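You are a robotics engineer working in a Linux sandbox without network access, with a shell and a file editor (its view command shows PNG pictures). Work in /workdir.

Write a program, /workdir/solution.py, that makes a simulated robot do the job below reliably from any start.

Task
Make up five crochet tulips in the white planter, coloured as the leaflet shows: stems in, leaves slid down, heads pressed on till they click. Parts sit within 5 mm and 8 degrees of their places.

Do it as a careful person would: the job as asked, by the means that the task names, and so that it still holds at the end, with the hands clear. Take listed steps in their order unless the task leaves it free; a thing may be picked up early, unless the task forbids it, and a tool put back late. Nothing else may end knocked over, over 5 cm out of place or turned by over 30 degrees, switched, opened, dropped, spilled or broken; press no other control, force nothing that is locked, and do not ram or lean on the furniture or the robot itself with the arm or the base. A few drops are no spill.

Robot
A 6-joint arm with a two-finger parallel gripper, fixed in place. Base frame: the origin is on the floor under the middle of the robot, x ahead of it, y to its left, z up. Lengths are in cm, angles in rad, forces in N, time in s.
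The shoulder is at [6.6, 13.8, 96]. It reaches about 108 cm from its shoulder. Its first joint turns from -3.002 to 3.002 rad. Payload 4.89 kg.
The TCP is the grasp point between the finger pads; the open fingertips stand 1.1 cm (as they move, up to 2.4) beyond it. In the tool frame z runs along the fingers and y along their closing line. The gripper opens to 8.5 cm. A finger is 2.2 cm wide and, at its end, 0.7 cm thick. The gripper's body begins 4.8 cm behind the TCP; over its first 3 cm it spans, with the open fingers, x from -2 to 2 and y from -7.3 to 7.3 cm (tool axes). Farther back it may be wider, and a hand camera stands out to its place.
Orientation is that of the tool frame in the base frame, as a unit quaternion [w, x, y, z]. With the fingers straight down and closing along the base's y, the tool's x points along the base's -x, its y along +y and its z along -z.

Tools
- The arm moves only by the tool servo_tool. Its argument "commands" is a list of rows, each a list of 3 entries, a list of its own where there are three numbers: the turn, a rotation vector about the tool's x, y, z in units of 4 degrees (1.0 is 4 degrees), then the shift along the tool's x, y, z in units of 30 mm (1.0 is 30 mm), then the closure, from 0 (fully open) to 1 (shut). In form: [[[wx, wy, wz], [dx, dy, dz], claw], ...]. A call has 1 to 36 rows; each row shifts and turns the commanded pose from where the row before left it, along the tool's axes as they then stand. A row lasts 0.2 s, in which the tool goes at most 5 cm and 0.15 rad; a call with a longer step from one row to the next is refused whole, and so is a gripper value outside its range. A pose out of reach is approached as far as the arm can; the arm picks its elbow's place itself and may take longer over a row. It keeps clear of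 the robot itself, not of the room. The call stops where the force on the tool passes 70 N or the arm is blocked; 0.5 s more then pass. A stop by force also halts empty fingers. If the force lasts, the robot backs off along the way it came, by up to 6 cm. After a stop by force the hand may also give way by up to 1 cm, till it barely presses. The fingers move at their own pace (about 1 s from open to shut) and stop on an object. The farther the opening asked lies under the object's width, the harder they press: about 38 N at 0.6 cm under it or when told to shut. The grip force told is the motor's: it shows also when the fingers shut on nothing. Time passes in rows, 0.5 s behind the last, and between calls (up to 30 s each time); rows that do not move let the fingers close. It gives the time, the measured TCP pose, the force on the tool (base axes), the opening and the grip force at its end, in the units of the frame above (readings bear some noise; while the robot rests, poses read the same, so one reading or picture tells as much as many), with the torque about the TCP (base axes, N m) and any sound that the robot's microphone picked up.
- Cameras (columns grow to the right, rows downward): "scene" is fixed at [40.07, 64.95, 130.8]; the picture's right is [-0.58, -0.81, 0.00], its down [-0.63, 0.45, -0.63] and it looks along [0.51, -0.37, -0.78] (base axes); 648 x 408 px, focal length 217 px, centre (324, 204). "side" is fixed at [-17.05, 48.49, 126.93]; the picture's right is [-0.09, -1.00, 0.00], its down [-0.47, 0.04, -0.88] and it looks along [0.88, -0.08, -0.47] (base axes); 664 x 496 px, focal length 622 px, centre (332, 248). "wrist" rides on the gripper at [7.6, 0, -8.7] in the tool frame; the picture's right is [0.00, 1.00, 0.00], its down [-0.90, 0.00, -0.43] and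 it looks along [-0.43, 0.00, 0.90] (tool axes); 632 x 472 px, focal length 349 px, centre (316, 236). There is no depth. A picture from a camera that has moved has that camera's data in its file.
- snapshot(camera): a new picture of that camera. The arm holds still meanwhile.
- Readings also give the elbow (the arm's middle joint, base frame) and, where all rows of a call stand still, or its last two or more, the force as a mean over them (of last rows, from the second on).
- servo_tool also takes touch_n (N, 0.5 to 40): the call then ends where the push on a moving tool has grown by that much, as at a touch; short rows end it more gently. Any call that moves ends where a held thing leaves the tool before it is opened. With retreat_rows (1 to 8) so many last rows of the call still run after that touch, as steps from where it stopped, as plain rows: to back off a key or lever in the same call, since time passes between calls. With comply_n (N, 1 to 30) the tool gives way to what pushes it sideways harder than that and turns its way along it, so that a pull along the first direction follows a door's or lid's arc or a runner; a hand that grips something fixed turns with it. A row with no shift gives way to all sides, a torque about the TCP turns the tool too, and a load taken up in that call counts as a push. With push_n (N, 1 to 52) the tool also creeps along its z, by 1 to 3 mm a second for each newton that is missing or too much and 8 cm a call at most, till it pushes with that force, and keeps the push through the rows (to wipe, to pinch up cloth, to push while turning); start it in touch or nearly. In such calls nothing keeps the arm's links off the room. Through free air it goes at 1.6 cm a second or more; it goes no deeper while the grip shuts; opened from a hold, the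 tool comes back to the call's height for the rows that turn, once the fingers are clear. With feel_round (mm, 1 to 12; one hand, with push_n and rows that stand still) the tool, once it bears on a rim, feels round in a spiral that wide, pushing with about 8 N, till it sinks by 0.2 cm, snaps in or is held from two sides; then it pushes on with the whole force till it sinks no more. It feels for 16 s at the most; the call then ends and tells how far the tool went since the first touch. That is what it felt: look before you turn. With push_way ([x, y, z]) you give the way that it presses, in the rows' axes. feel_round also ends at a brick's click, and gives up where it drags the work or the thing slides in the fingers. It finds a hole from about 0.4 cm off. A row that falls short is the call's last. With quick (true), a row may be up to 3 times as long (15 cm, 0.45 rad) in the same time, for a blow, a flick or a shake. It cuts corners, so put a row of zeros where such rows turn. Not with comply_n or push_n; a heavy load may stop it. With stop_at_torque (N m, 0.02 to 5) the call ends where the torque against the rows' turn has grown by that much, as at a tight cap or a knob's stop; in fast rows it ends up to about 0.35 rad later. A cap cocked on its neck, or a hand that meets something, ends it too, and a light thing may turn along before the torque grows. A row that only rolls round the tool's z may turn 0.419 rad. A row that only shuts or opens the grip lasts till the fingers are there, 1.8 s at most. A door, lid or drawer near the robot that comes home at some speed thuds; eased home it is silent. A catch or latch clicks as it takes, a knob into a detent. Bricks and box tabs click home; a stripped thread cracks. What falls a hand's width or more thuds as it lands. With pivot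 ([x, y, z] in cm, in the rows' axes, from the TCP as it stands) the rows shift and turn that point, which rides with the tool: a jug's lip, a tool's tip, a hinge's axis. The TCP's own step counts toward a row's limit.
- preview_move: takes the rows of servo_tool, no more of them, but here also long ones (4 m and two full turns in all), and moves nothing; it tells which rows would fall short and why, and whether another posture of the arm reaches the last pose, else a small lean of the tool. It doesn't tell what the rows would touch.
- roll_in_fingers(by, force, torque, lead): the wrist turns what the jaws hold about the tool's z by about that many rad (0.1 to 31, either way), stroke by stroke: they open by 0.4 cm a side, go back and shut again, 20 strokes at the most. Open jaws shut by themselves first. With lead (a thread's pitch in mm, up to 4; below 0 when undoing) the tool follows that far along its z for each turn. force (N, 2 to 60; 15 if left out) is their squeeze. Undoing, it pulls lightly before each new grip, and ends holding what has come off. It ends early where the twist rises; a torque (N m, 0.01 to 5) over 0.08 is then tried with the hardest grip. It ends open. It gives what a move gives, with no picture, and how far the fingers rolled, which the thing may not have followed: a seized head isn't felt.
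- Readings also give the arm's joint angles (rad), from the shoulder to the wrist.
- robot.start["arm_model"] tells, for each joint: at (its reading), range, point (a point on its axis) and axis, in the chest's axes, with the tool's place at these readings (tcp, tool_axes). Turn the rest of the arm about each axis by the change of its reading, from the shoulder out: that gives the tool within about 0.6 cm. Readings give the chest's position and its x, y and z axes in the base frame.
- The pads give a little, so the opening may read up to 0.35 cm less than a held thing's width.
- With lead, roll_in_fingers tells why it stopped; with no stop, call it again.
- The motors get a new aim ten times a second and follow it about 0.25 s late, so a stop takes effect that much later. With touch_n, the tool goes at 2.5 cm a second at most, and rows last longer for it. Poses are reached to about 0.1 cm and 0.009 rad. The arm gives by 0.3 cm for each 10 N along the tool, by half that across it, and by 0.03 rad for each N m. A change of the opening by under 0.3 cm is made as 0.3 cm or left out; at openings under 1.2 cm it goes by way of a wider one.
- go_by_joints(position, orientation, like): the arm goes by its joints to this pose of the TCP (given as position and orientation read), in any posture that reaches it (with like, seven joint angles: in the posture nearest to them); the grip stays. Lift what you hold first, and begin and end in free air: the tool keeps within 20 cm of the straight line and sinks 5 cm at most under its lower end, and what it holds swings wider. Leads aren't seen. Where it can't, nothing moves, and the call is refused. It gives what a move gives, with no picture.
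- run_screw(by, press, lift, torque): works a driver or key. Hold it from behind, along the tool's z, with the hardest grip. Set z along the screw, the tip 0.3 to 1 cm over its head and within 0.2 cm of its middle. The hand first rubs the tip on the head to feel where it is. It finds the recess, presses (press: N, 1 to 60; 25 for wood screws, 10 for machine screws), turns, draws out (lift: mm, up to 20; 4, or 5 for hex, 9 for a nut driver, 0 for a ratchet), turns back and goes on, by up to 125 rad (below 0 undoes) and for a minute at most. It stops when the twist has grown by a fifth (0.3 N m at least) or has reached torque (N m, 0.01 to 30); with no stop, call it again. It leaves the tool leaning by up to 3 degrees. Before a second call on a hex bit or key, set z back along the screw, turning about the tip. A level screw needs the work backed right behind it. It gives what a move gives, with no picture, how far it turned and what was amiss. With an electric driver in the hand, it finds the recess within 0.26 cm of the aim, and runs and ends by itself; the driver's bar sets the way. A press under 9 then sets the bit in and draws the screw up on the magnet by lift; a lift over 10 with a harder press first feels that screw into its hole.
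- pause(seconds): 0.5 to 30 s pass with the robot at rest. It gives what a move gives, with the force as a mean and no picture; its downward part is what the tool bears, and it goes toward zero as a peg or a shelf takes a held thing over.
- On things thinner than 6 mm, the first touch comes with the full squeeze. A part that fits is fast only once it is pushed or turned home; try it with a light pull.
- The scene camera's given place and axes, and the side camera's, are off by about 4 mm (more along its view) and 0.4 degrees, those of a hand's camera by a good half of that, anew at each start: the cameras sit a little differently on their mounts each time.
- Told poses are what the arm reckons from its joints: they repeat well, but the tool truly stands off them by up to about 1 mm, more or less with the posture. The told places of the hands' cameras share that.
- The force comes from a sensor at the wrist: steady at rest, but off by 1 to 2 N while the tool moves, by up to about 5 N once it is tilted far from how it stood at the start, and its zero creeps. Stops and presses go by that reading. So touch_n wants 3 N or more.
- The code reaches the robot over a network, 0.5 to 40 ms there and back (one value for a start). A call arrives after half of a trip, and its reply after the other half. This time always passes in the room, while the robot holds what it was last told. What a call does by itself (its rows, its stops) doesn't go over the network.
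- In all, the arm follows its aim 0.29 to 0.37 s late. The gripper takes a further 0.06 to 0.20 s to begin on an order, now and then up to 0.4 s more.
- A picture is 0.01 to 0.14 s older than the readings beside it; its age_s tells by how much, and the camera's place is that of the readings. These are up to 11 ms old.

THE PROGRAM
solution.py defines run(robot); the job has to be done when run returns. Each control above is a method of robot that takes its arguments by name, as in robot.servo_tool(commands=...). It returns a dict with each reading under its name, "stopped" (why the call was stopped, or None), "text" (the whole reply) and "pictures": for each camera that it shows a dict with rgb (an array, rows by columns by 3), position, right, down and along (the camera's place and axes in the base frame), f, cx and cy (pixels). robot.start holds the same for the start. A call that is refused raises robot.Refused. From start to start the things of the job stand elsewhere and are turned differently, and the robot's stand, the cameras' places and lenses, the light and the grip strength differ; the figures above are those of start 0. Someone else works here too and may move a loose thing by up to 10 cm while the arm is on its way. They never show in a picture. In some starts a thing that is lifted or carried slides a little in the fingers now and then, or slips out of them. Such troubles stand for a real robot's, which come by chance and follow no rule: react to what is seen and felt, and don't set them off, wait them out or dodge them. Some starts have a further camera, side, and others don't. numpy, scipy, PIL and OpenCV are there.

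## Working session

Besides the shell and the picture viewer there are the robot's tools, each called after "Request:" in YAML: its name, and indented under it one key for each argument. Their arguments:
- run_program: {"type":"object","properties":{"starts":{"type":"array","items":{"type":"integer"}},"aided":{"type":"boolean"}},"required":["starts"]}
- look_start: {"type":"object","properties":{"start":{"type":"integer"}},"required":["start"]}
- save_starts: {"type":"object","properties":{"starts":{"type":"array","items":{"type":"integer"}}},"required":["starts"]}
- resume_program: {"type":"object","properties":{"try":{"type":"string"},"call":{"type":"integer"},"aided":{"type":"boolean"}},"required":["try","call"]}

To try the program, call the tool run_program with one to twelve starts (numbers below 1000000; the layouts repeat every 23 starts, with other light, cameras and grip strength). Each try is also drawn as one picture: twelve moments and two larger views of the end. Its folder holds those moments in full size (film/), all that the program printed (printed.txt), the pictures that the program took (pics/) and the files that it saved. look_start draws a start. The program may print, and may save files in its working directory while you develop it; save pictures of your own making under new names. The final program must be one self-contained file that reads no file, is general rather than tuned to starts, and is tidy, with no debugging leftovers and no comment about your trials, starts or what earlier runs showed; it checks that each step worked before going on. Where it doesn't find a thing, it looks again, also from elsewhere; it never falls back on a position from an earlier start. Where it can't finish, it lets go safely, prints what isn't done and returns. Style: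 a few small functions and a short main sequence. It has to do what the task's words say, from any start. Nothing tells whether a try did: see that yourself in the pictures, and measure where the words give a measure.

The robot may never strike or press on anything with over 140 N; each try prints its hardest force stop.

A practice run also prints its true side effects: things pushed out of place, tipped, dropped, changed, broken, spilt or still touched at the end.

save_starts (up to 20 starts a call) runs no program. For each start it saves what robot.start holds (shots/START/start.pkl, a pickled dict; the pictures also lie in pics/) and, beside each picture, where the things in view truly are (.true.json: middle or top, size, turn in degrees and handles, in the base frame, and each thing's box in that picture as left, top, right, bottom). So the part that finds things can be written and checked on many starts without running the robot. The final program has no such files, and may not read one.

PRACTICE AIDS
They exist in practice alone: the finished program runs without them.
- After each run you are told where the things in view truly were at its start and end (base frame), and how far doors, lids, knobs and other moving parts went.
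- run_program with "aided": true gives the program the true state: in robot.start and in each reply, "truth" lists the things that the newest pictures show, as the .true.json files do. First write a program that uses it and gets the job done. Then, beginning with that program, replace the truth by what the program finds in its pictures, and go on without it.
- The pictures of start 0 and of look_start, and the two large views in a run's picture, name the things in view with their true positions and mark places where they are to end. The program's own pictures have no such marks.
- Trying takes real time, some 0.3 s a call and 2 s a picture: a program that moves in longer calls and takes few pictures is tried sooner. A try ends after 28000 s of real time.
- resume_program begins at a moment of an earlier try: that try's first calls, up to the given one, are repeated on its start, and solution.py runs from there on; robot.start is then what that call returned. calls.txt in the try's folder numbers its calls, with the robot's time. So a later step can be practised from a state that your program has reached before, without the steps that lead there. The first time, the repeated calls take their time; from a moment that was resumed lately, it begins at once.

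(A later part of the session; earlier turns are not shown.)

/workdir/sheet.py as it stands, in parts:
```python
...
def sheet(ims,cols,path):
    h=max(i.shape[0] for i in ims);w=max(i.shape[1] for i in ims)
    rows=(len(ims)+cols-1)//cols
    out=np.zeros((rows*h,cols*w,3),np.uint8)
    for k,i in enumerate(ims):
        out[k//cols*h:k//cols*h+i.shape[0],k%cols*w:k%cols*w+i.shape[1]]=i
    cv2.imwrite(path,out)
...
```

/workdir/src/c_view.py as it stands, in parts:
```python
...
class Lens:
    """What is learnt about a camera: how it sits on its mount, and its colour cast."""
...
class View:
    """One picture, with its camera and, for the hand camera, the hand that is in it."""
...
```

```bash
cd /workdir; ls; ls src runs; cat src/a_geo.py
```

```text
base0.py
cal.py
cal0.npy
cs.py
g.py
lib0.py
pics
rect.py
runs
sheet.py
shots
solution.py
src
start0
survey.py
t1.py
v
runs:
002_start1
004_start0
005_start0
006_start0
007_start0
008_start0
009_start0
010_start5
011_start14
011_start16
011_start18
011_start6
011_start9

src:
a_geo.py
c_view.py
survey_only.py
"""Makes up five crochet tulips in the white planter: stems in, leaves down, heads clicked on.

The hand camera finds the parts by fitting their outlines; a small planner picks a grip that
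suits both the place where a part lies and the place where it goes. Lengths are in cm.
"""
import itertools

import cv2
import numpy as np
from scipy import ndimage
from scipy.optimize import least_squares
from scipy.spatial.transform import Rotation

X, Y, Z = np.eye(3)
DEG = np.pi / 180


class Trouble(Exception):
    """A step did not go as planned; the state has to be looked at again."""


# ---------------------------------------------------------------- frames (4 x 4 matrices)

def unit(v):
    v = np.asarray(v, float)
    return v / np.maximum(np.linalg.norm(v, axis=-1, keepdims=True), 1e-9)


def shift(v):
    v = np.asarray(v, float)
    T = np.broadcast_to(np.eye(4), v.shape[:-1] + (4, 4)).copy()
    T[..., :3, 3] = v
    return T


def turn(rotvec):
    rotvec = np.asarray(rotvec, float)
    T = shift(np.zeros_like(rotvec))
    T[..., :3, :3] = Rotation.from_rotvec(rotvec.reshape(-1, 3)).as_matrix().reshape(T[..., :3, :3].shape)
    return T


def frame(origin, z, y):
    """The frame at origin with this z axis, its y axis as near to y as can be."""
    z = unit(z)
    x = unit(np.cross(y, z))
    T = shift(origin + 0 * x)
    T[..., :3, 0], T[..., :3, 1], T[..., :3, 2] = x, np.cross(z, x), z
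    return T


def inverse(T):
    return np.linalg.inv(T)


def place(T):
    return T[..., :3, 3]


def axis(T, k=2):
    return T[..., :3, k]


def carry(T, points):
    return points @ np.swapaxes(T[..., :3, :3], -1, -2) + T[..., None, :3, 3]


def rotvec(T):
    return Rotation.from_matrix(T[..., :3, :3]).as_rotvec()


def heading(angle):
    angle = np.asarray(angle, float)
    return np.stack([np.cos(angle), np.sin(angle), 0 * angle], -1)


def between(a, b):
    return np.arccos(np.clip(np.sum(unit(a) * unit(b), -1), -1, 1))


def apart(A, B):
    return np.linalg.norm(place(A) - place(B), axis=-1)


def blend(A, B, fractions):
    """Poses on the straight way from A to B."""
    s = np.asarray(fractions, float)[:, None]
    return shift(s * (place(B) - place(A))) @ A @ turn(s * rotvec(inverse(A) @ B))


def grid(*ranges):
    return np.stack(np.meshgrid(*ranges, indexing="ij"), -1)


# ---------------------------------------------------------------- the arm and the hand

UPPER_ARM, FOREARM, SIDE_STEP, WRIST_LINK, TOOL_LENGTH = 42.5, 39.2, 13.4, 10.0, 24.2
JOINT_LOW = np.array([-2.9, -1.5, 0.22, -1.05, 0.45, -2.99])
JOINT_HIGH = np.array([2.9, 1.85, 2.72, 4.65, 2.69, 2.99])
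FULL_GAP = 8.5
CAMERA = frame(np.array([7.58, 0.0, -8.72]), [-0.4303, 0, 0.9027], [-0.9027, 0, -0.4303])


class Arm:
    """Kinematics of the arm in its elbow-up posture."""

    def __init__(self, start):
        self.shoulder = np.add(start["chest position"], start["arm_model"]["point"][0])

    def links(self, q):
        """Elbow, end of the forearm, the two wrist centres and the tool's pose."""
        out = heading(q[..., 0])
        side = np.cross(Z, out)
        lift, bend, pitch, yaw, roll = (q[..., k, None] for k in range(1, 6))
        tip = lift + bend - pitch
        link = out * np.cos(tip) - Z * np.sin(tip)
        z = (-Z * np.cos(tip) - out * np.sin(tip)) * np.sin(yaw) + side * np.cos(yaw)
        x = -link * np.cos(roll) - np.cross(z, link) * np.sin(roll)
        elbow = self.shoulder + UPPER_ARM * (out * np.sin(lift) + Z * np.cos(lift))
        fore = elbow + FOREARM * (out * np.sin(lift + bend) + Z * np.cos(lift + bend))
        inner = fore + SIDE_STEP * side
        outer = inner + WRIST_LINK * link
        return elbow, fore, inner, outer, frame(outer + TOOL_LENGTH * z, z, np.cross(z, x))

    def pose(self, q):
        return self.links(q)[-1]

    def joints(self, T):
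        """Joint angles for tool poses; not a number where they are out of reach."""
        x, z = axis(T, 0), axis(T)
        w = place(T) - TOOL_LENGTH * z - self.shoulder
        with np.errstate(invalid="ignore"):
            pan = np.arctan2(w[..., 1], w[..., 0]) - np.arcsin(SIDE_STEP / np.hypot(w[..., 0], w[..., 1]))
            out = heading(pan)
            side = np.cross(Z, out)
            link = unit(np.cross(z, side))
            w = w - WRIST_LINK * link
            far, up = np.sum(w * out, -1), w[..., 2]
            bend = np.arccos((far ** 2 + up ** 2 - UPPER_ARM ** 2 - FOREARM ** 2) / (2 * UPPER_ARM * FOREARM))
        lift = np.arctan2(far, up) - np.arctan2(FOREARM * np.sin(bend), UPPER_ARM + FOREARM * np.cos(bend))
        pitch = lift + bend - np.arctan2(-link[..., 2], np.sum(link * out, -1))
        roll = np.arctan2(-np.sum(x * np.cross(z, link), -1), -np.sum(x * link, -1))
        return np.stack([pan, lift, bend, pitch, between(z, side), roll], -1)

    @staticmethod
    def slack(q):
        """How far the nearest joint is from the end of its useful range (below 0: beyond it)."""
        return np.nan_to_num(np.minimum(q - JOINT_LOW, JOINT_HIGH - q).min(-1), nan=-1.0)

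    def balls(self, q):
        """Centres and radii of balls that fill the forearm and the wrist."""
        elbow, fore, inner, outer, T = self.links(q)
        s = np.linspace(0, 1, 4)[:, None]
        ends = ((fore + 0.45 * (elbow - fore), fore), (fore, inner + 0.2 * (inner - fore)),
                (inner, outer), (outer - 2 * axis(T), outer + 7 * axis(T)))
        centres = np.concatenate([a[..., None, :] + s * (b - a)[..., None, :] for a, b in ends], -2)
        return centres, np.repeat([4.8, 4.6, 4.4, 4.3], 4)


def knuckle(gap):
    """Where the finger's inner link meets the finger: y and z in the tool's frame."""
    y = gap / 2 + 0.75
    return np.array([0, y, -7.75 + np.sqrt(5.73 ** 2 - (y - 1.3) ** 2)])


def fingertip(gap):
    return knuckle(gap)[2] + 4.45


def solid(T, half, radius=0.0):
    """A box with rounded edges; with no width it is a rod, with no size a ball."""
    return T, np.asarray(half, float), radius


def bar(a, b, width, radius):
    a, b = np.asarray(a, float), np.asarray(b, float)
    return solid(frame((a + b) / 2, b - a, np.cross(b - a, X + 1e-3 * Y)), [width, 0, np.linalg.norm(b - a) / 2], radius)


def hand_solids(gap):
    k = knuckle(gap)
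    swing = np.arcsin((k[1] - 1.3) / 5.73)
    outer = k + [0, 2.0, -0.6]
    driver = np.array([0, 3.06, -8.35]) + 3.2 * np.array([0, np.sin(swing + 1.03), np.cos(swing + 1.03)])
    finger = [solid(shift([0, gap / 2 + 0.35, k[2] + 2.57]), [0.8, 0.05, 1.58], 0.3),
              solid(shift([0, gap / 2 + 0.98, k[2] + 2.1]), [0.5, 0.02, 1.45], 0.3),
              bar(k, outer, 0.75, 0.6), bar(k, [0, 1.3, -7.75], 1.35, 0.6), bar(outer, driver, 0.85, 0.65)]
    body = [solid(shift([0, 0, -6.0]), [0.5, 1.0, 0], 1.1), solid(shift([0, 0, -8.6]), [0, 2.3, 0], 2.2),
            solid(shift([0, 0, -12.2]), [1.7, 1.7, 0], 2.0), solid(shift([0, 0, -15.5]), [0, 0, 1.0], 3.9),
            solid(shift([-4.45, 0, -10.35]), [0.3, 0.5, 0.9], 1.1),
            solid(CAMERA @ shift([0, 0, -1.2]), [0.5, 0.5, 0.3], 1.15), bar([7, 0, -10.9], [3.7, 0, -12.3], 0, 1.0)]
    return finger + [(turn(np.pi * Z) @ T, h, r) for T, h, r in finger] + body


def balls_of(solids):
    """Centres and radii of balls that fill these solids."""
    centres, radii = [], []
    for T, half, radius in solids:
        counts = [1 if h < 0.1 else int(np.ceil(2 * h / (1.7 * radius))) + 1 for h in half]
        points = grid(*(np.linspace(-h, h, n) * (n > 1) for h, n in zip(half, counts))).reshape(-1, 3)
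        centres.append(carry(T, points))
        radii.append(np.full(len(points), radius + max(h * (n == 1) for h, n in zip(half, counts))))
    return np.concatenate(centres), np.concatenate(radii)


def corners(T, half, radius):
    return carry(T, grid([-1, 1], [-1, 1], [-1, 1]).reshape(-1, 3) * (half + radius))


def distance(points, body):
    """Signed distance of points from a solid."""
    T, half, radius = body
    d = np.abs((points - place(T)) @ T[:3, :3]) - half
    return np.linalg.norm(np.maximum(d, 0), axis=-1) + np.minimum(d.max(-1), 0) - radius


def blocks_sight(eye, points, body):
    """Whether a solid's box lies between the eye and each point."""
    T, half, radius = body
    start, way = (eye - place(T)) @ T[:3, :3], (points - eye) @ T[:3, :3]
    way = np.where(np.abs(way) < 1e-9, 1e-9, way)
    a, b = (-half - radius - start) / way, (half + radius - start) / way
    enter, leave = np.minimum(a, b).max(-1), np.maximum(a, b).min(-1)
    return (enter < leave) & (enter < 1) & (enter > 0)
```

```bash
cd /workdir; cat src/c_view.py; cat src/survey_only.py; cat sheet.py
```

```text
# ---------------------------------------------------------------- pictures

OTHER, TABLE, GREEN, PINK, RED, YELLOW, WOOD, SOIL, PALE, HIDDEN = range(10)
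PITCH, SOIL_TOP = 5.2, 5.3
HOLES = np.outer(np.arange(-2, 3), PITCH * X) + SOIL_TOP * Z


class Lens:
    """What is learnt about a camera: how it sits on its mount, and its colour cast."""

    def __init__(self):
        self.mount = np.eye(4)
        self.cast = np.zeros(2)


def chroma(rgb):
    """Logarithms of red and of blue over green."""
    smooth = np.log(cv2.GaussianBlur(rgb.astype(np.float32), (0, 0), 0.7) + 3)
    return smooth[..., ::2] - smooth[..., 1:2]


def colour_labels(rgb, cast):
    r, b = np.moveaxis(chroma(rgb) - cast, -1, 0)
    warm = (r > 0.1) & (b < -0.15)
    rules = ((GREEN, (r < -0.33) & (b < -0.25) & (r + b < -0.75)),
             (PINK, (r > 0.5) & (b > 0.23 * r) & (b > 0.17)), (RED, (r > 0.95) & (b > -0.2)),
             (YELLOW, (b < -0.55) & (r > -0.1) & (r < -0.31 * b - 0.03)),
             (SOIL, warm & (r > 0.25) & (r > -0.8 * b)), (WOOD, warm & (b < -0.25)),
             (TABLE, (r < -0.13) & (r > -0.6) & (b > -0.3 * r) & (b < 0.5)),
             (PALE, (np.abs(r) < 0.25) & (np.abs(b) < 0.35)))
    return np.select([rule for _, rule in rules], [label for label, _ in rules], OTHER).astype(np.uint8)


def pixels(image, uv):
    """Bilinear samples of an image."""
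    flat = uv.reshape(-1, 1, 2).astype(np.float32)
    parts = [cv2.remap(image, flat[k:k + 30000], None, cv2.INTER_LINEAR, borderMode=cv2.BORDER_REPLICATE)
             for k in range(0, len(flat), 30000)]
    return np.concatenate(parts).reshape(uv.shape[:-1] + image.shape[2:])


class View:
    """One picture, with its camera and, for the hand camera, the hand that is in it."""

    def __init__(self, picture, lens, gap=None):
        self.rgb, self.lens, self.f = np.asarray(picture["rgb"]), lens, picture["f"]
        self.centre = np.array([picture["cx"], picture["cy"]]) - 0.5
        self.told = frame(np.asarray(picture["position"], float), picture["along"], picture["down"])
        self.tool = self.told @ inverse(CAMERA)
        self.hand = [] if gap is None else [(self.tool @ T, h, r) for T, h, r in hand_solids(gap)[:10]]
        self.relabel()

    @property
    def camera(self):
        return self.told @ self.lens.mount

    def relabel(self):
        self.labels = colour_labels(self.rgb, self.lens.cast)
        covered = cv2.dilate(self.mask([corners(*body) for body in self.hand]), np.ones((9, 9))) > 0
        self.labels[covered & ~np.isin(self.labels, (GREEN, PINK, RED, YELLOW))] = HIDDEN

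    def project(self, points):
        camera = self.camera
        local = (points - place(camera)) @ camera[:3, :3]
        return local[..., :2] / np.maximum(local[..., 2:], 0.5) * self.f + self.centre

    def rays(self, uv):
        return unit(np.concatenate([(uv - self.centre) / self.f, np.ones_like(uv[..., :1])], -1)) @ self.camera[:3, :3].T

    def on_level(self, uv, height):
        """Where the rays through these pixels meet a level plane."""
        eye, rays = place(self.camera), self.rays(uv)
        return eye + rays * (height - eye[2]) / np.minimum(rays[..., 2:], -1e-3)

    def label_at(self, uv):
        column, row = np.moveaxis(np.rint(np.clip(uv, -9, 9999)).astype(int), -1, 0)
        rows, columns = self.labels.shape
        inside = (column >= 0) & (column < columns) & (row >= 0) & (row < rows)
        return np.where(inside, self.labels[row * inside, column * inside], HIDDEN)

    def label_of(self, points):
        return self.label_at(self.project(points))

    def mask(self, clouds):
        """The pixels that these convex point clouds cover."""
        image = np.zeros(self.rgb.shape[:2], np.uint8)
        for cloud in clouds:
            uv = np.clip(self.project(cloud), -3000, 3000)
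            cv2.fillConvexPoly(image, cv2.convexHull(np.rint(uv * 8).astype(np.int32)), 1, shift=3)
        return image


def find_rings(view):
    """Pixel centres of the white rings round the holes in the brown soil."""
    rgb = view.rgb.astype(np.float32)
    blue = cv2.GaussianBlur(rgb[..., 2], (0, 0), 0.6)
    relief = cv2.morphologyEx(blue, cv2.MORPH_TOPHAT, np.ones((13, 13)))
    bright = (relief > 0.45 * cv2.dilate(relief, np.ones((7, 7)))) & (relief > 12)
    contours, nesting = cv2.findContours(bright.astype(np.uint8), cv2.RETR_CCOMP, cv2.CHAIN_APPROX_NONE)
    found = []
    for k, contour in enumerate(contours):
        if nesting[0, k, 2] < 0 or nesting[0, k, 3] >= 0 or not 16 < len(contour) < 160:
            continue
        _, size, _ = cv2.fitEllipse(contour)
        if abs(cv2.contourArea(contour) / (np.pi * size[0] * size[1] / 4) - 1) > 0.1 or min(size) < 0.35 * max(size):
            continue
        disc = cv2.drawContours(np.zeros(blue.shape, np.uint8), [contour], 0, 1, -1)
        wide = cv2.dilate(disc, np.ones((5, 5)))
        soil = np.median(rgb[cv2.dilate(wide, np.ones((5, 5))) > wide], 0)
        white = np.percentile(blue[disc > 0], 85)
        if soil[0] > 1.15 * soil[1] and soil[0] > 1.35 * soil[2] and white > 1.5 * soil[2]:
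            weight = np.maximum(np.clip((blue - soil[2]) / (white - soil[2]), 0, 1) * wide, cv2.erode(disc, None))
            found.append(ndimage.center_of_mass(weight)[::-1])
    return np.reshape(found, (-1, 2))


def level_pose(x):
    return shift(x[:3]) @ turn(x[3] * Z)


def planter_from_rings(view):
    """The planter's pose from a picture that shows all five of its holes, or None."""
    rings = find_rings(view)
    for ends in itertools.combinations(rings, 2):
        a, b = view.on_level(np.array(ends), place(view.camera)[2] - 1)
        scale = 4 * PITCH / np.linalg.norm(b - a)
        middle = place(view.camera) + scale * ((a + b) / 2 - place(view.camera))
        pose = level_pose(np.append(middle - SOIL_TOP * Z, np.arctan2(*(b - a)[1::-1])))
        misses = np.linalg.norm(view.project(carry(pose, HOLES))[:, None] - rings, axis=-1).min(1)
        if misses.max() < 2 and 10 < scale < 70:
            return pose if axis(pose, 1) @ middle > 0 else pose @ turn(np.pi * Z)
    return None


def calibrate(views, planter):
    """Fits the camera's mount and the planter's pose to the holes as seen from several sides."""
    lens, sightings = views[0].lens, []
    for view in views:
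        for ring in find_rings(view):
            misses = np.linalg.norm(view.project(carry(planter, HOLES)) - ring, axis=-1)
            if misses.min() < 16:
                sightings.append((view, misses.argmin(), ring))

    def errors(x):
        lens.mount = shift(x[4:7]) @ turn(x[7:])
        holes = carry(planter @ level_pose(x), HOLES)
        return np.concatenate([(view.project(holes[k]) - ring) / 0.4 for view, k, ring in sightings]
                              + [x[4:7] / 0.2, x[7:] / 0.004])

    best = least_squares(errors, np.zeros(10), loss="soft_l1", f_scale=2.0).x
    errors(best)
    return planter @ level_pose(best)

def told_pose(r):
    w,x,y,z=r['orientation']; return shift(r['position'])@turn(Rotation.from_quat([x,y,z,w]).as_rotvec())
def run(robot):
    import pickle
    arm=Arm(robot.start); st={'r':robot.start}; lens=Lens(); log=[]
    def go(T):
        q0=np.delete(st['r']['joint angles'],2); q1=arm.joints(T); A=told_pose(st['r'])
        n=int(np.ceil(max(np.abs(q1-q0).sum()/0.11,apart(A,T)/2.5)))
        P=arm.pose(q0+np.linspace(0,1,n+1)[:,None]*(q1-q0)); D=inverse(P[:-1])@P[1:]
        rows=[[list(w/(4*DEG)),list(d/3),0] for w,d in zip(rotvec(D),place(D))]
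        for i in range(0,n,36): st['r']=robot.servo_tool(commands=rows[i:i+36])
        if apart(told_pose(st['r']),T)>0.5 or st['r']['stopped']: print('short',st['r']['stopped'],q1)
    def look(eye,target,want=None):
        best=None
        q0=np.delete(st['r']['joint angles'],2)
        for pull in (0,4,8,12,16,24):
            e=eye-pull*unit(eye*[1,1,0])
            T=frame(e,target-e,heading(np.arange(24)*15*DEG))@inverse(CAMERA)
            q=arm.joints(T); cost=np.abs(q-q0).sum(-1) if want is None else np.abs(q[:,5]-want)
            cost[~(arm.slack(q)>0.08)]=np.inf
            if np.isfinite(cost.min()): break
        go(T[cost.argmin()]); r=robot.snapshot(camera='wrist')
        log.append((r['pictures']['wrist'],st['r']))
        return View(r['pictures']['wrist'],lens,st['r']['finger_gap'])
    v=View(robot.start['pictures']['scene'],Lens())
    P=v.on_level(np.argwhere(v.labels==GREEN)[:,::-1].astype(float),79.)
    P=P[(np.hypot(P[:,0],P[:,1])<115)&(np.hypot(P[:,0],P[:,1])>35)]
    g=np.mean(P,0); print('guess',g.round(1),len(P))
    v=look(g+38*Z-18*unit(g*[1,1,0]),g)
    pl=planter_from_rings(v); print(place(pl).round(2))
    views=[v]
    for eye,t,w in (([-40,-24,36],[-30,-4,0],None),([-16,-28,36],[-14,-8,0],None),([6,-28,36],[6,-8,0],None),([26,-24,36],[16,-8,0],None),
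                    ([24,-2,38],[16,-8,0],1.6),([4,2,36],[2,0,0],2.8),([-18,0,38],[-16,-4,0],2.8),([-40,-2,38],[-30,-6,0],1.0),
                    ([-10,-2,32],[0,0,5],-1.5),([0,-14,30],[0,0,5],0)):
        views.append(look(carry(pl,np.array([eye],float))[0],carry(pl,np.array([t],float))[0],w))
    pl=calibrate(views,pl); print(place(pl).round(2),place(lens.mount).round(3),rotvec(lens.mount).round(4))
    pickle.dump(dict(log=log,planter=pl,mount=lens.mount,start=robot.start),open('survey.pkl','wb'))
import pickle,numpy as np,cv2,sys
def sheet(ims,cols,path):
    h=max(i.shape[0] for i in ims);w=max(i.shape[1] for i in ims)
    rows=(len(ims)+cols-1)//cols
    out=np.zeros((rows*h,cols*w,3),np.uint8)
    for k,i in enumerate(ims):
        out[k//cols*h:k//cols*h+i.shape[0],k%cols*w:k%cols*w+i.shape[1]]=i
    cv2.imwrite(path,out)
if __name__=='__main__':
    cam=sys.argv[1];ims=[]
    for s in sys.argv[2:]:
        d=pickle.load(open(f'shots/{s}/start.pkl','rb'))
        im=d['pictures'][cam]['rgb'][:,:,::-1].copy()
        cv2.putText(im,s,(5,25),0,0.9,(0,255,255),2)
        ims.append(im)
    sheet(ims,3,'v/sheet.png')
```

View /workdir/start0/pics/000_scene.png

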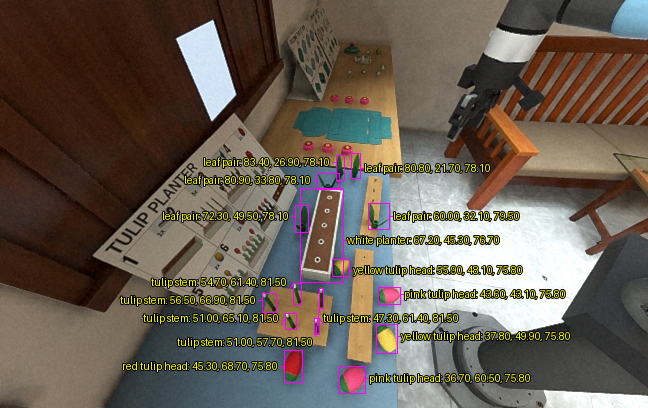

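```bash
cd /workdir; cat > dev.py <<'E'
import sys,pickle,json,glob,time
from sheet import sheet
for f in ['a_geo','c_view']:
    exec(open(f'/workdir/src/{f}.py').read())
PAL=np.array([[0,0,0],[90,130,190],[0,200,0],[255,120,200],[230,0,0],[255,230,0],[200,160,90],[100,50,20],[240,240,240],[90,90,90]],np.uint8)
def load(s):
    p=glob.glob(f'/workdir/runs/*_start{s}/survey.pkl')[-1]
    d=pickle.load(open(p,'rb')); lens=Lens(); lens.mount=d['mount']
    return [View(p,lens,r['finger_gap']) for p,r in d['log']],d['planter'],d
E
cat > t2.py <<'E'
from dev import *
views,pl,d=load(5)
sheet([cv2.resize(v.rgb[:,:,::-1],None,fx=.75,fy=.75,interpolation=cv2.INTER_AREA) for v in views],4,'v/a.png')
sheet([cv2.resize(PAL[v.labels][:,:,::-1],None,fx=.75,fy=.75,interpolation=cv2.INTER_AREA) for v in views],4,'v/b.png')
E
python t2.py; ls runs/011_start6/pics; python -c "
import json;d=json.load(open('shots/5/pics/000_scene.true.json'));print(json.dumps(d)[:2500])"
```

```text
000_scene.json
000_scene.png
000_side.json
000_side.png
000_wrist.json
000_wrist.png
002_wrist.json
002_wrist.png
{"time_s": 0.0, "things": [{"name": "white planter", "centre": [63.9, -70.2, 76.7], "size": [27.4, 7.4, 5.5], "yaw": -66.0, "tilt": 0, "foot_top_z": [74.0, 79.5], "box": [278, 82, 382, 156]}, {"name": "tulip stem", "centre": [59.4, -46.5, 81.5], "size": [0.8, 0.8, 14.2], "yaw": -176.0, "tilt": 0, "foot_top_z": [74.4, 88.6], "box": [229, 116, 245, 142]}, {"name": "leaf pair", "centre": [47.6, -75.0, 79.5], "size": [7.2, 2.3, 8.3], "yaw": -8.0, "tilt": 0, "foot_top_z": [75.4, 83.7], "box": [351, 150, 361, 178]}, {"name": "tulip stem", "centre": [59.8, -51.6, 81.5], "size": [0.8, 0.8, 14.2], "yaw": -176.0, "tilt": 0, "foot_top_z": [74.4, 88.6], "box": [251, 113, 265, 139]}, {"name": "leaf pair", "centre":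 [40.3, -78.5, 76.0], "size": [7.2, 2.3, 8.3], "yaw": 171.0, "tilt": 74, "foot_top_z": [71.4, 80.6], "box": [365, 185, 377, 220]}, {"name": "tulip stem", "centre": [64.6, -46.1, 81.5], "size": [0.8, 0.8, 14.2], "yaw": -176.0, "tilt": 0, "foot_top_z": [74.4, 88.6], "box": [227, 96, 244, 124]}, {"name": "leaf pair", "centre": [47.0, -88.2, 79.5], "size": [7.2, 2.3, 8.3], "yaw": -9.0, "tilt": 0, "foot_top_z": [75.4, 83.7], "box": [401, 148, 414, 176]}, {"name": "tulip stem", "centre": [65.0, -51.3, 81.5], "size": [0.8, 0.8, 14.2], "yaw": -176.0, "tilt": 0, "foot_top_z": [74.4, 88.6], "box": [249, 93, 263, 122]}, {"name": "leaf pair", "centre": [42.1, -97.0, 79.5], "size": [7.2, 2.3, 8.3], "yaw": -28.0, "tilt": 0, "foot_top_z": [75.4, 83.7], "box": [437, 165, 459, 193]}, {"name": "tulip stem", "centre": [70.0, -48.3, 81.5], "size": [0.8, 0.8, 14.2], "yaw": -176.0, "tilt": 0, "foot_top_z": [74.4, 88.6], "box": [236, 76, 251, 106]}, {"name": "leaf pair", "centre": [58.2, -91.9, 78.1], "size": [7.2, 2.3, 8.3], "yaw": 120.0, "tilt": 0, "foot_top_z": [74.0, 82.3], "box": [405, 114, 430, 139]}, {"name": "pink tulip head", "centre": [57.1, -35.1, 75.8], "size": [3.6, 3.6, 4.9], "yaw": -171.0, "tilt": 90, "foot_top_z": [74.0, 77.6], "box": [195, 143, 210, 163]}, {"name": "yellow tulip head", "centre": [48.3, -32.8, 75.8], "size": [3.6, 3.6, 4.9], "yaw": 126.0, "tilt": 90, "foot_top_z": [73.5, 78.0], "box": [184, 175, 202, 194]}, {"name": "red tulip head", "centre": [43.1, -33.8, 75.8], "size": [3.6, 3.6, 4.9], "yaw": 17.0, "tilt": 90, "foot_top_z": [74.0, 77.6], "box": [188, 194, 204, 214]}, {"name": "yellow tulip head", "centre": [42.9, -51.1, 75.8], "size": [3.6, 3.6, 4.9], "yaw": -134.0, "tilt": 90, "foot_top_z": [74.0, 77.6], "box": [254, 190, 273, 208]}, {"name": "p
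```

View /workdir/v/a.png

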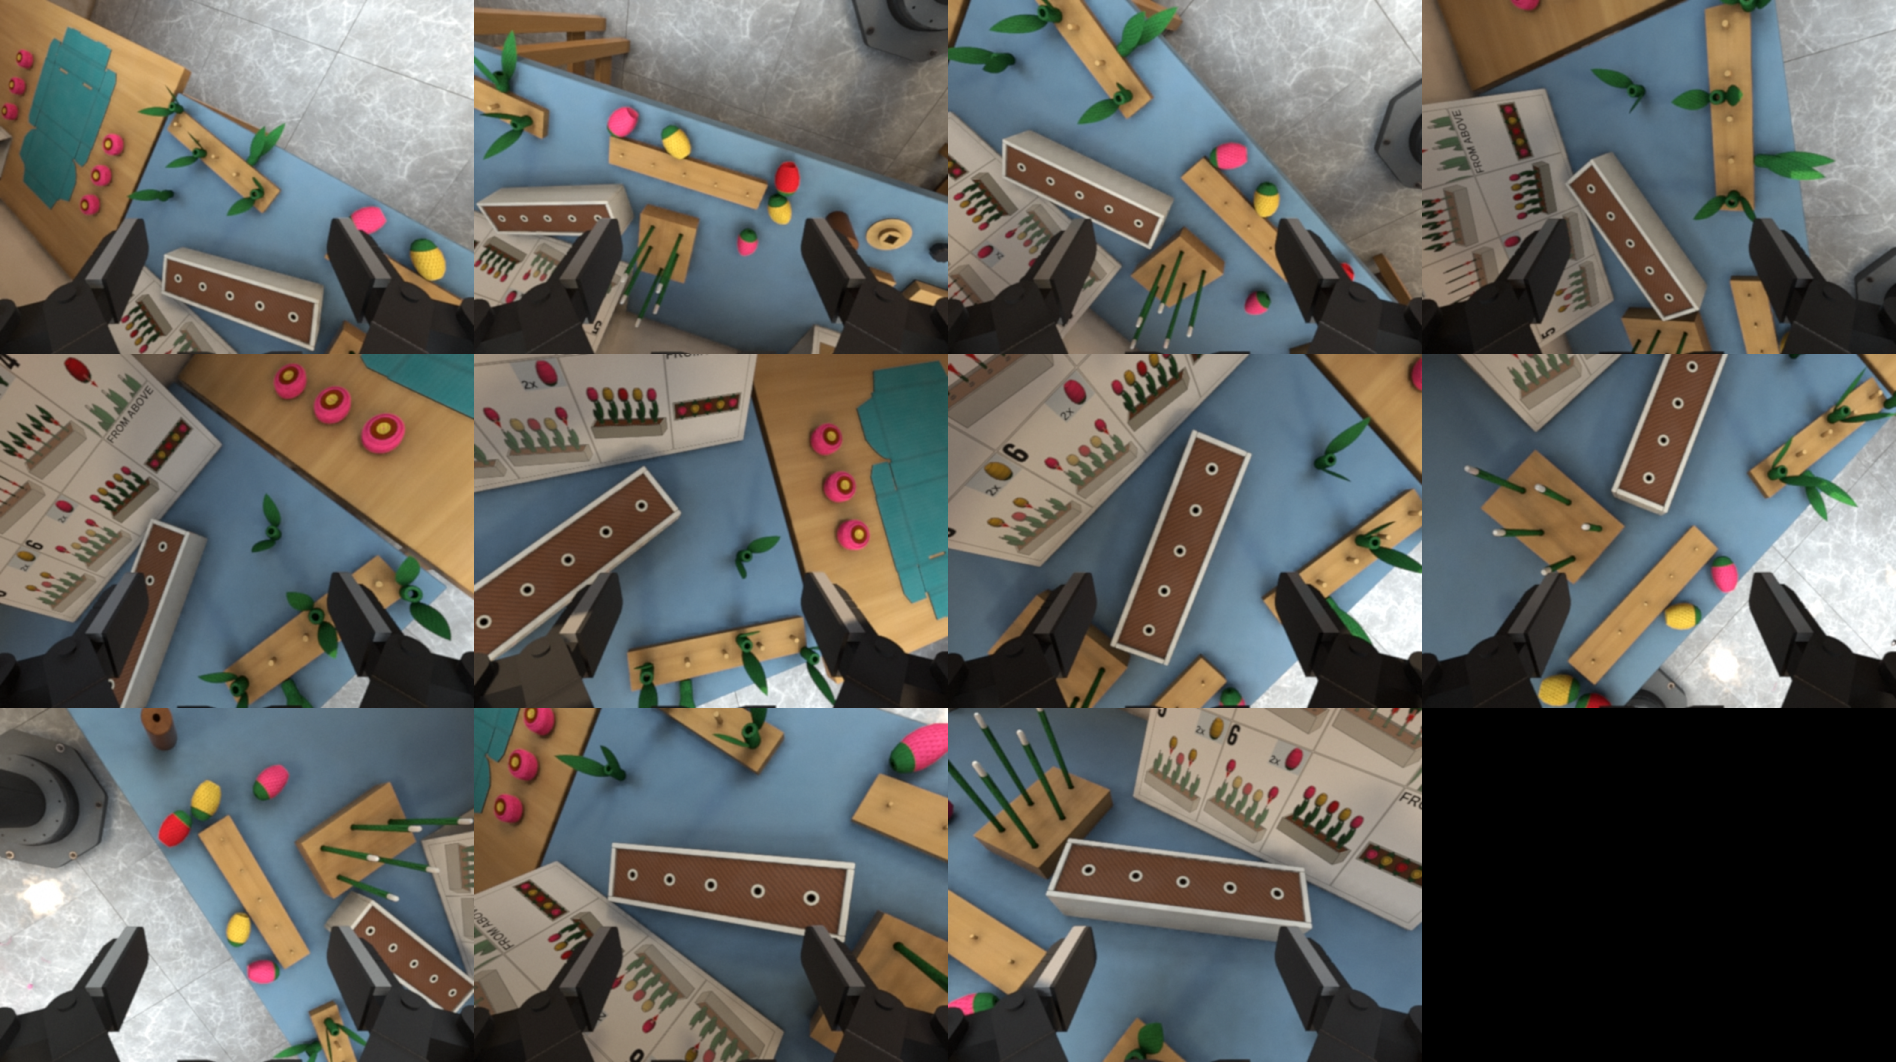

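View /workdir/v/b.png

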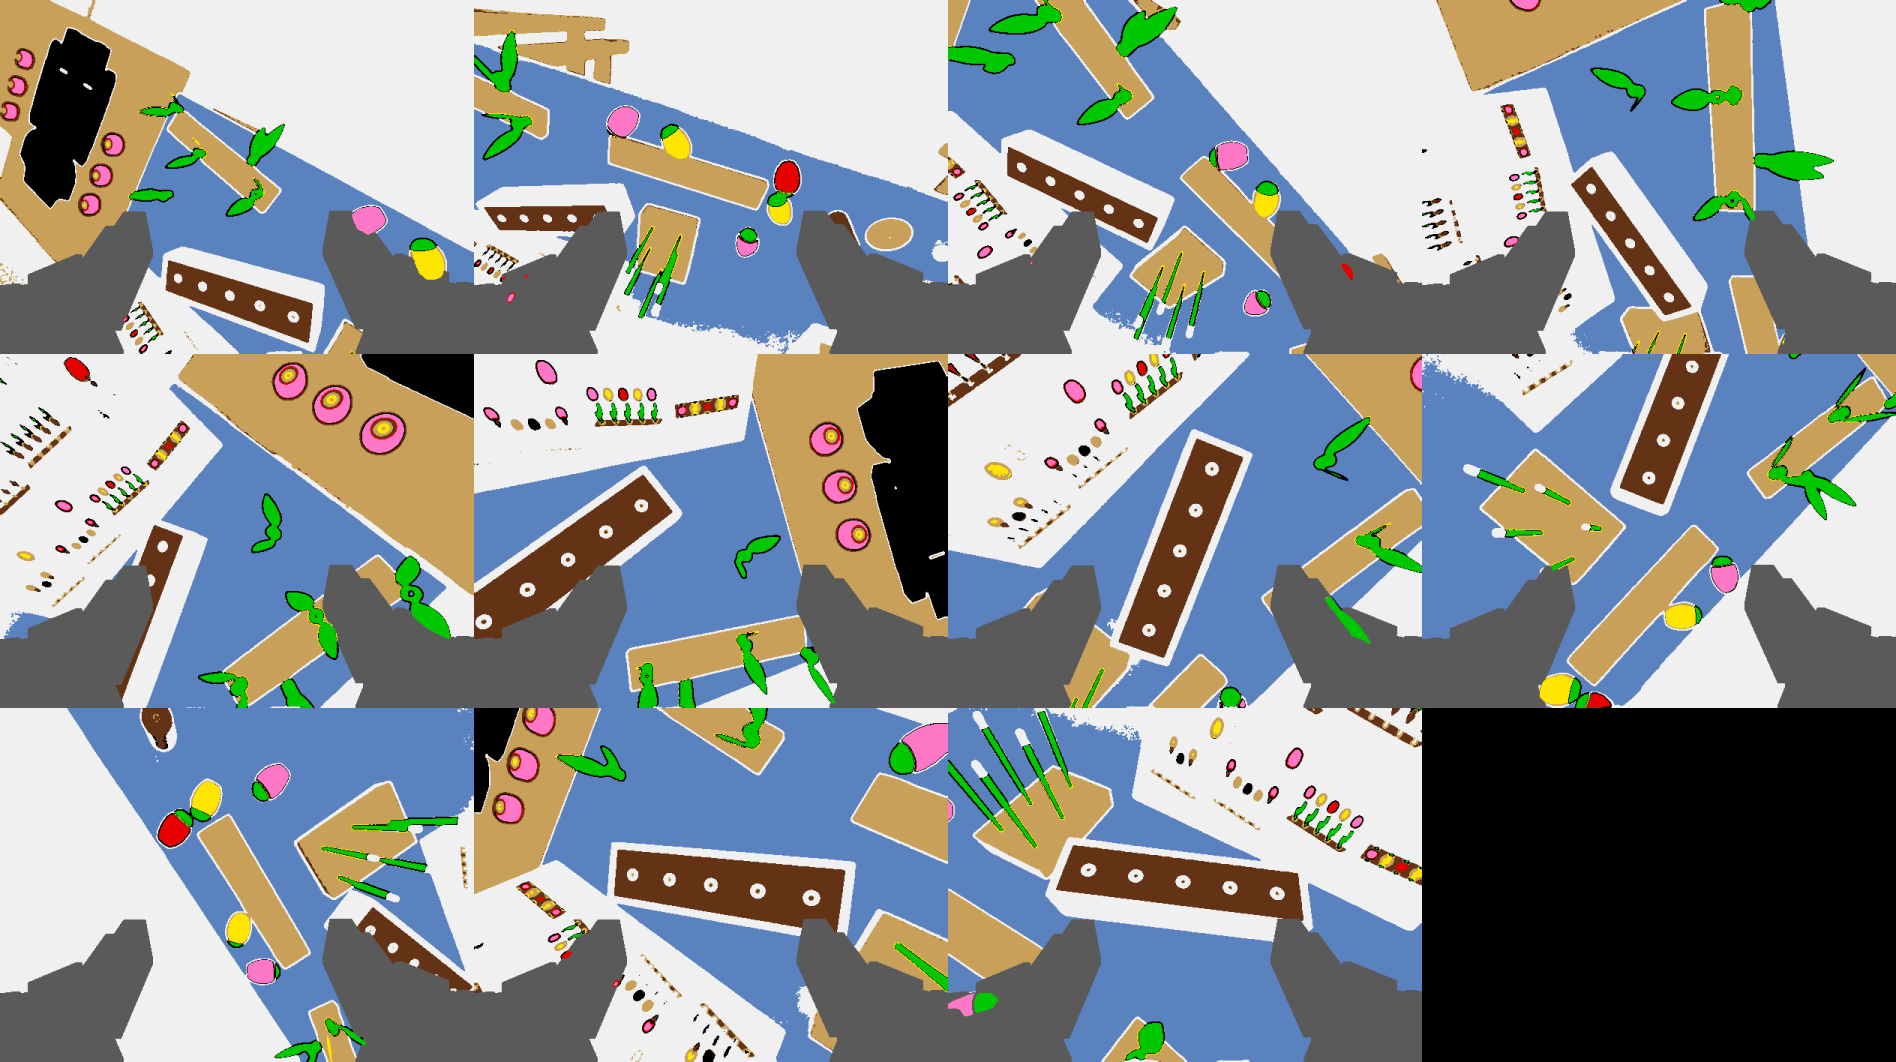

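```bash
cd /workdir; cat > t2.py <<'E'
from dev import *
ims=[]
for s in (9,14,16,18):
    views,pl,d=load(s)
    for k in (2,6):
        v=views[k]
        ims+= [cv2.resize(v.rgb[:,:,::-1],None,fx=.75,fy=.75,interpolation=cv2.INTER_AREA),cv2.resize(PAL[v.labels][:,:,::-1],None,fx=.75,fy=.75,interpolation=cv2.INTER_AREA)]
sheet(ims,4,'v/a.png')
E
python t2.py
```

```text
(no output)
```

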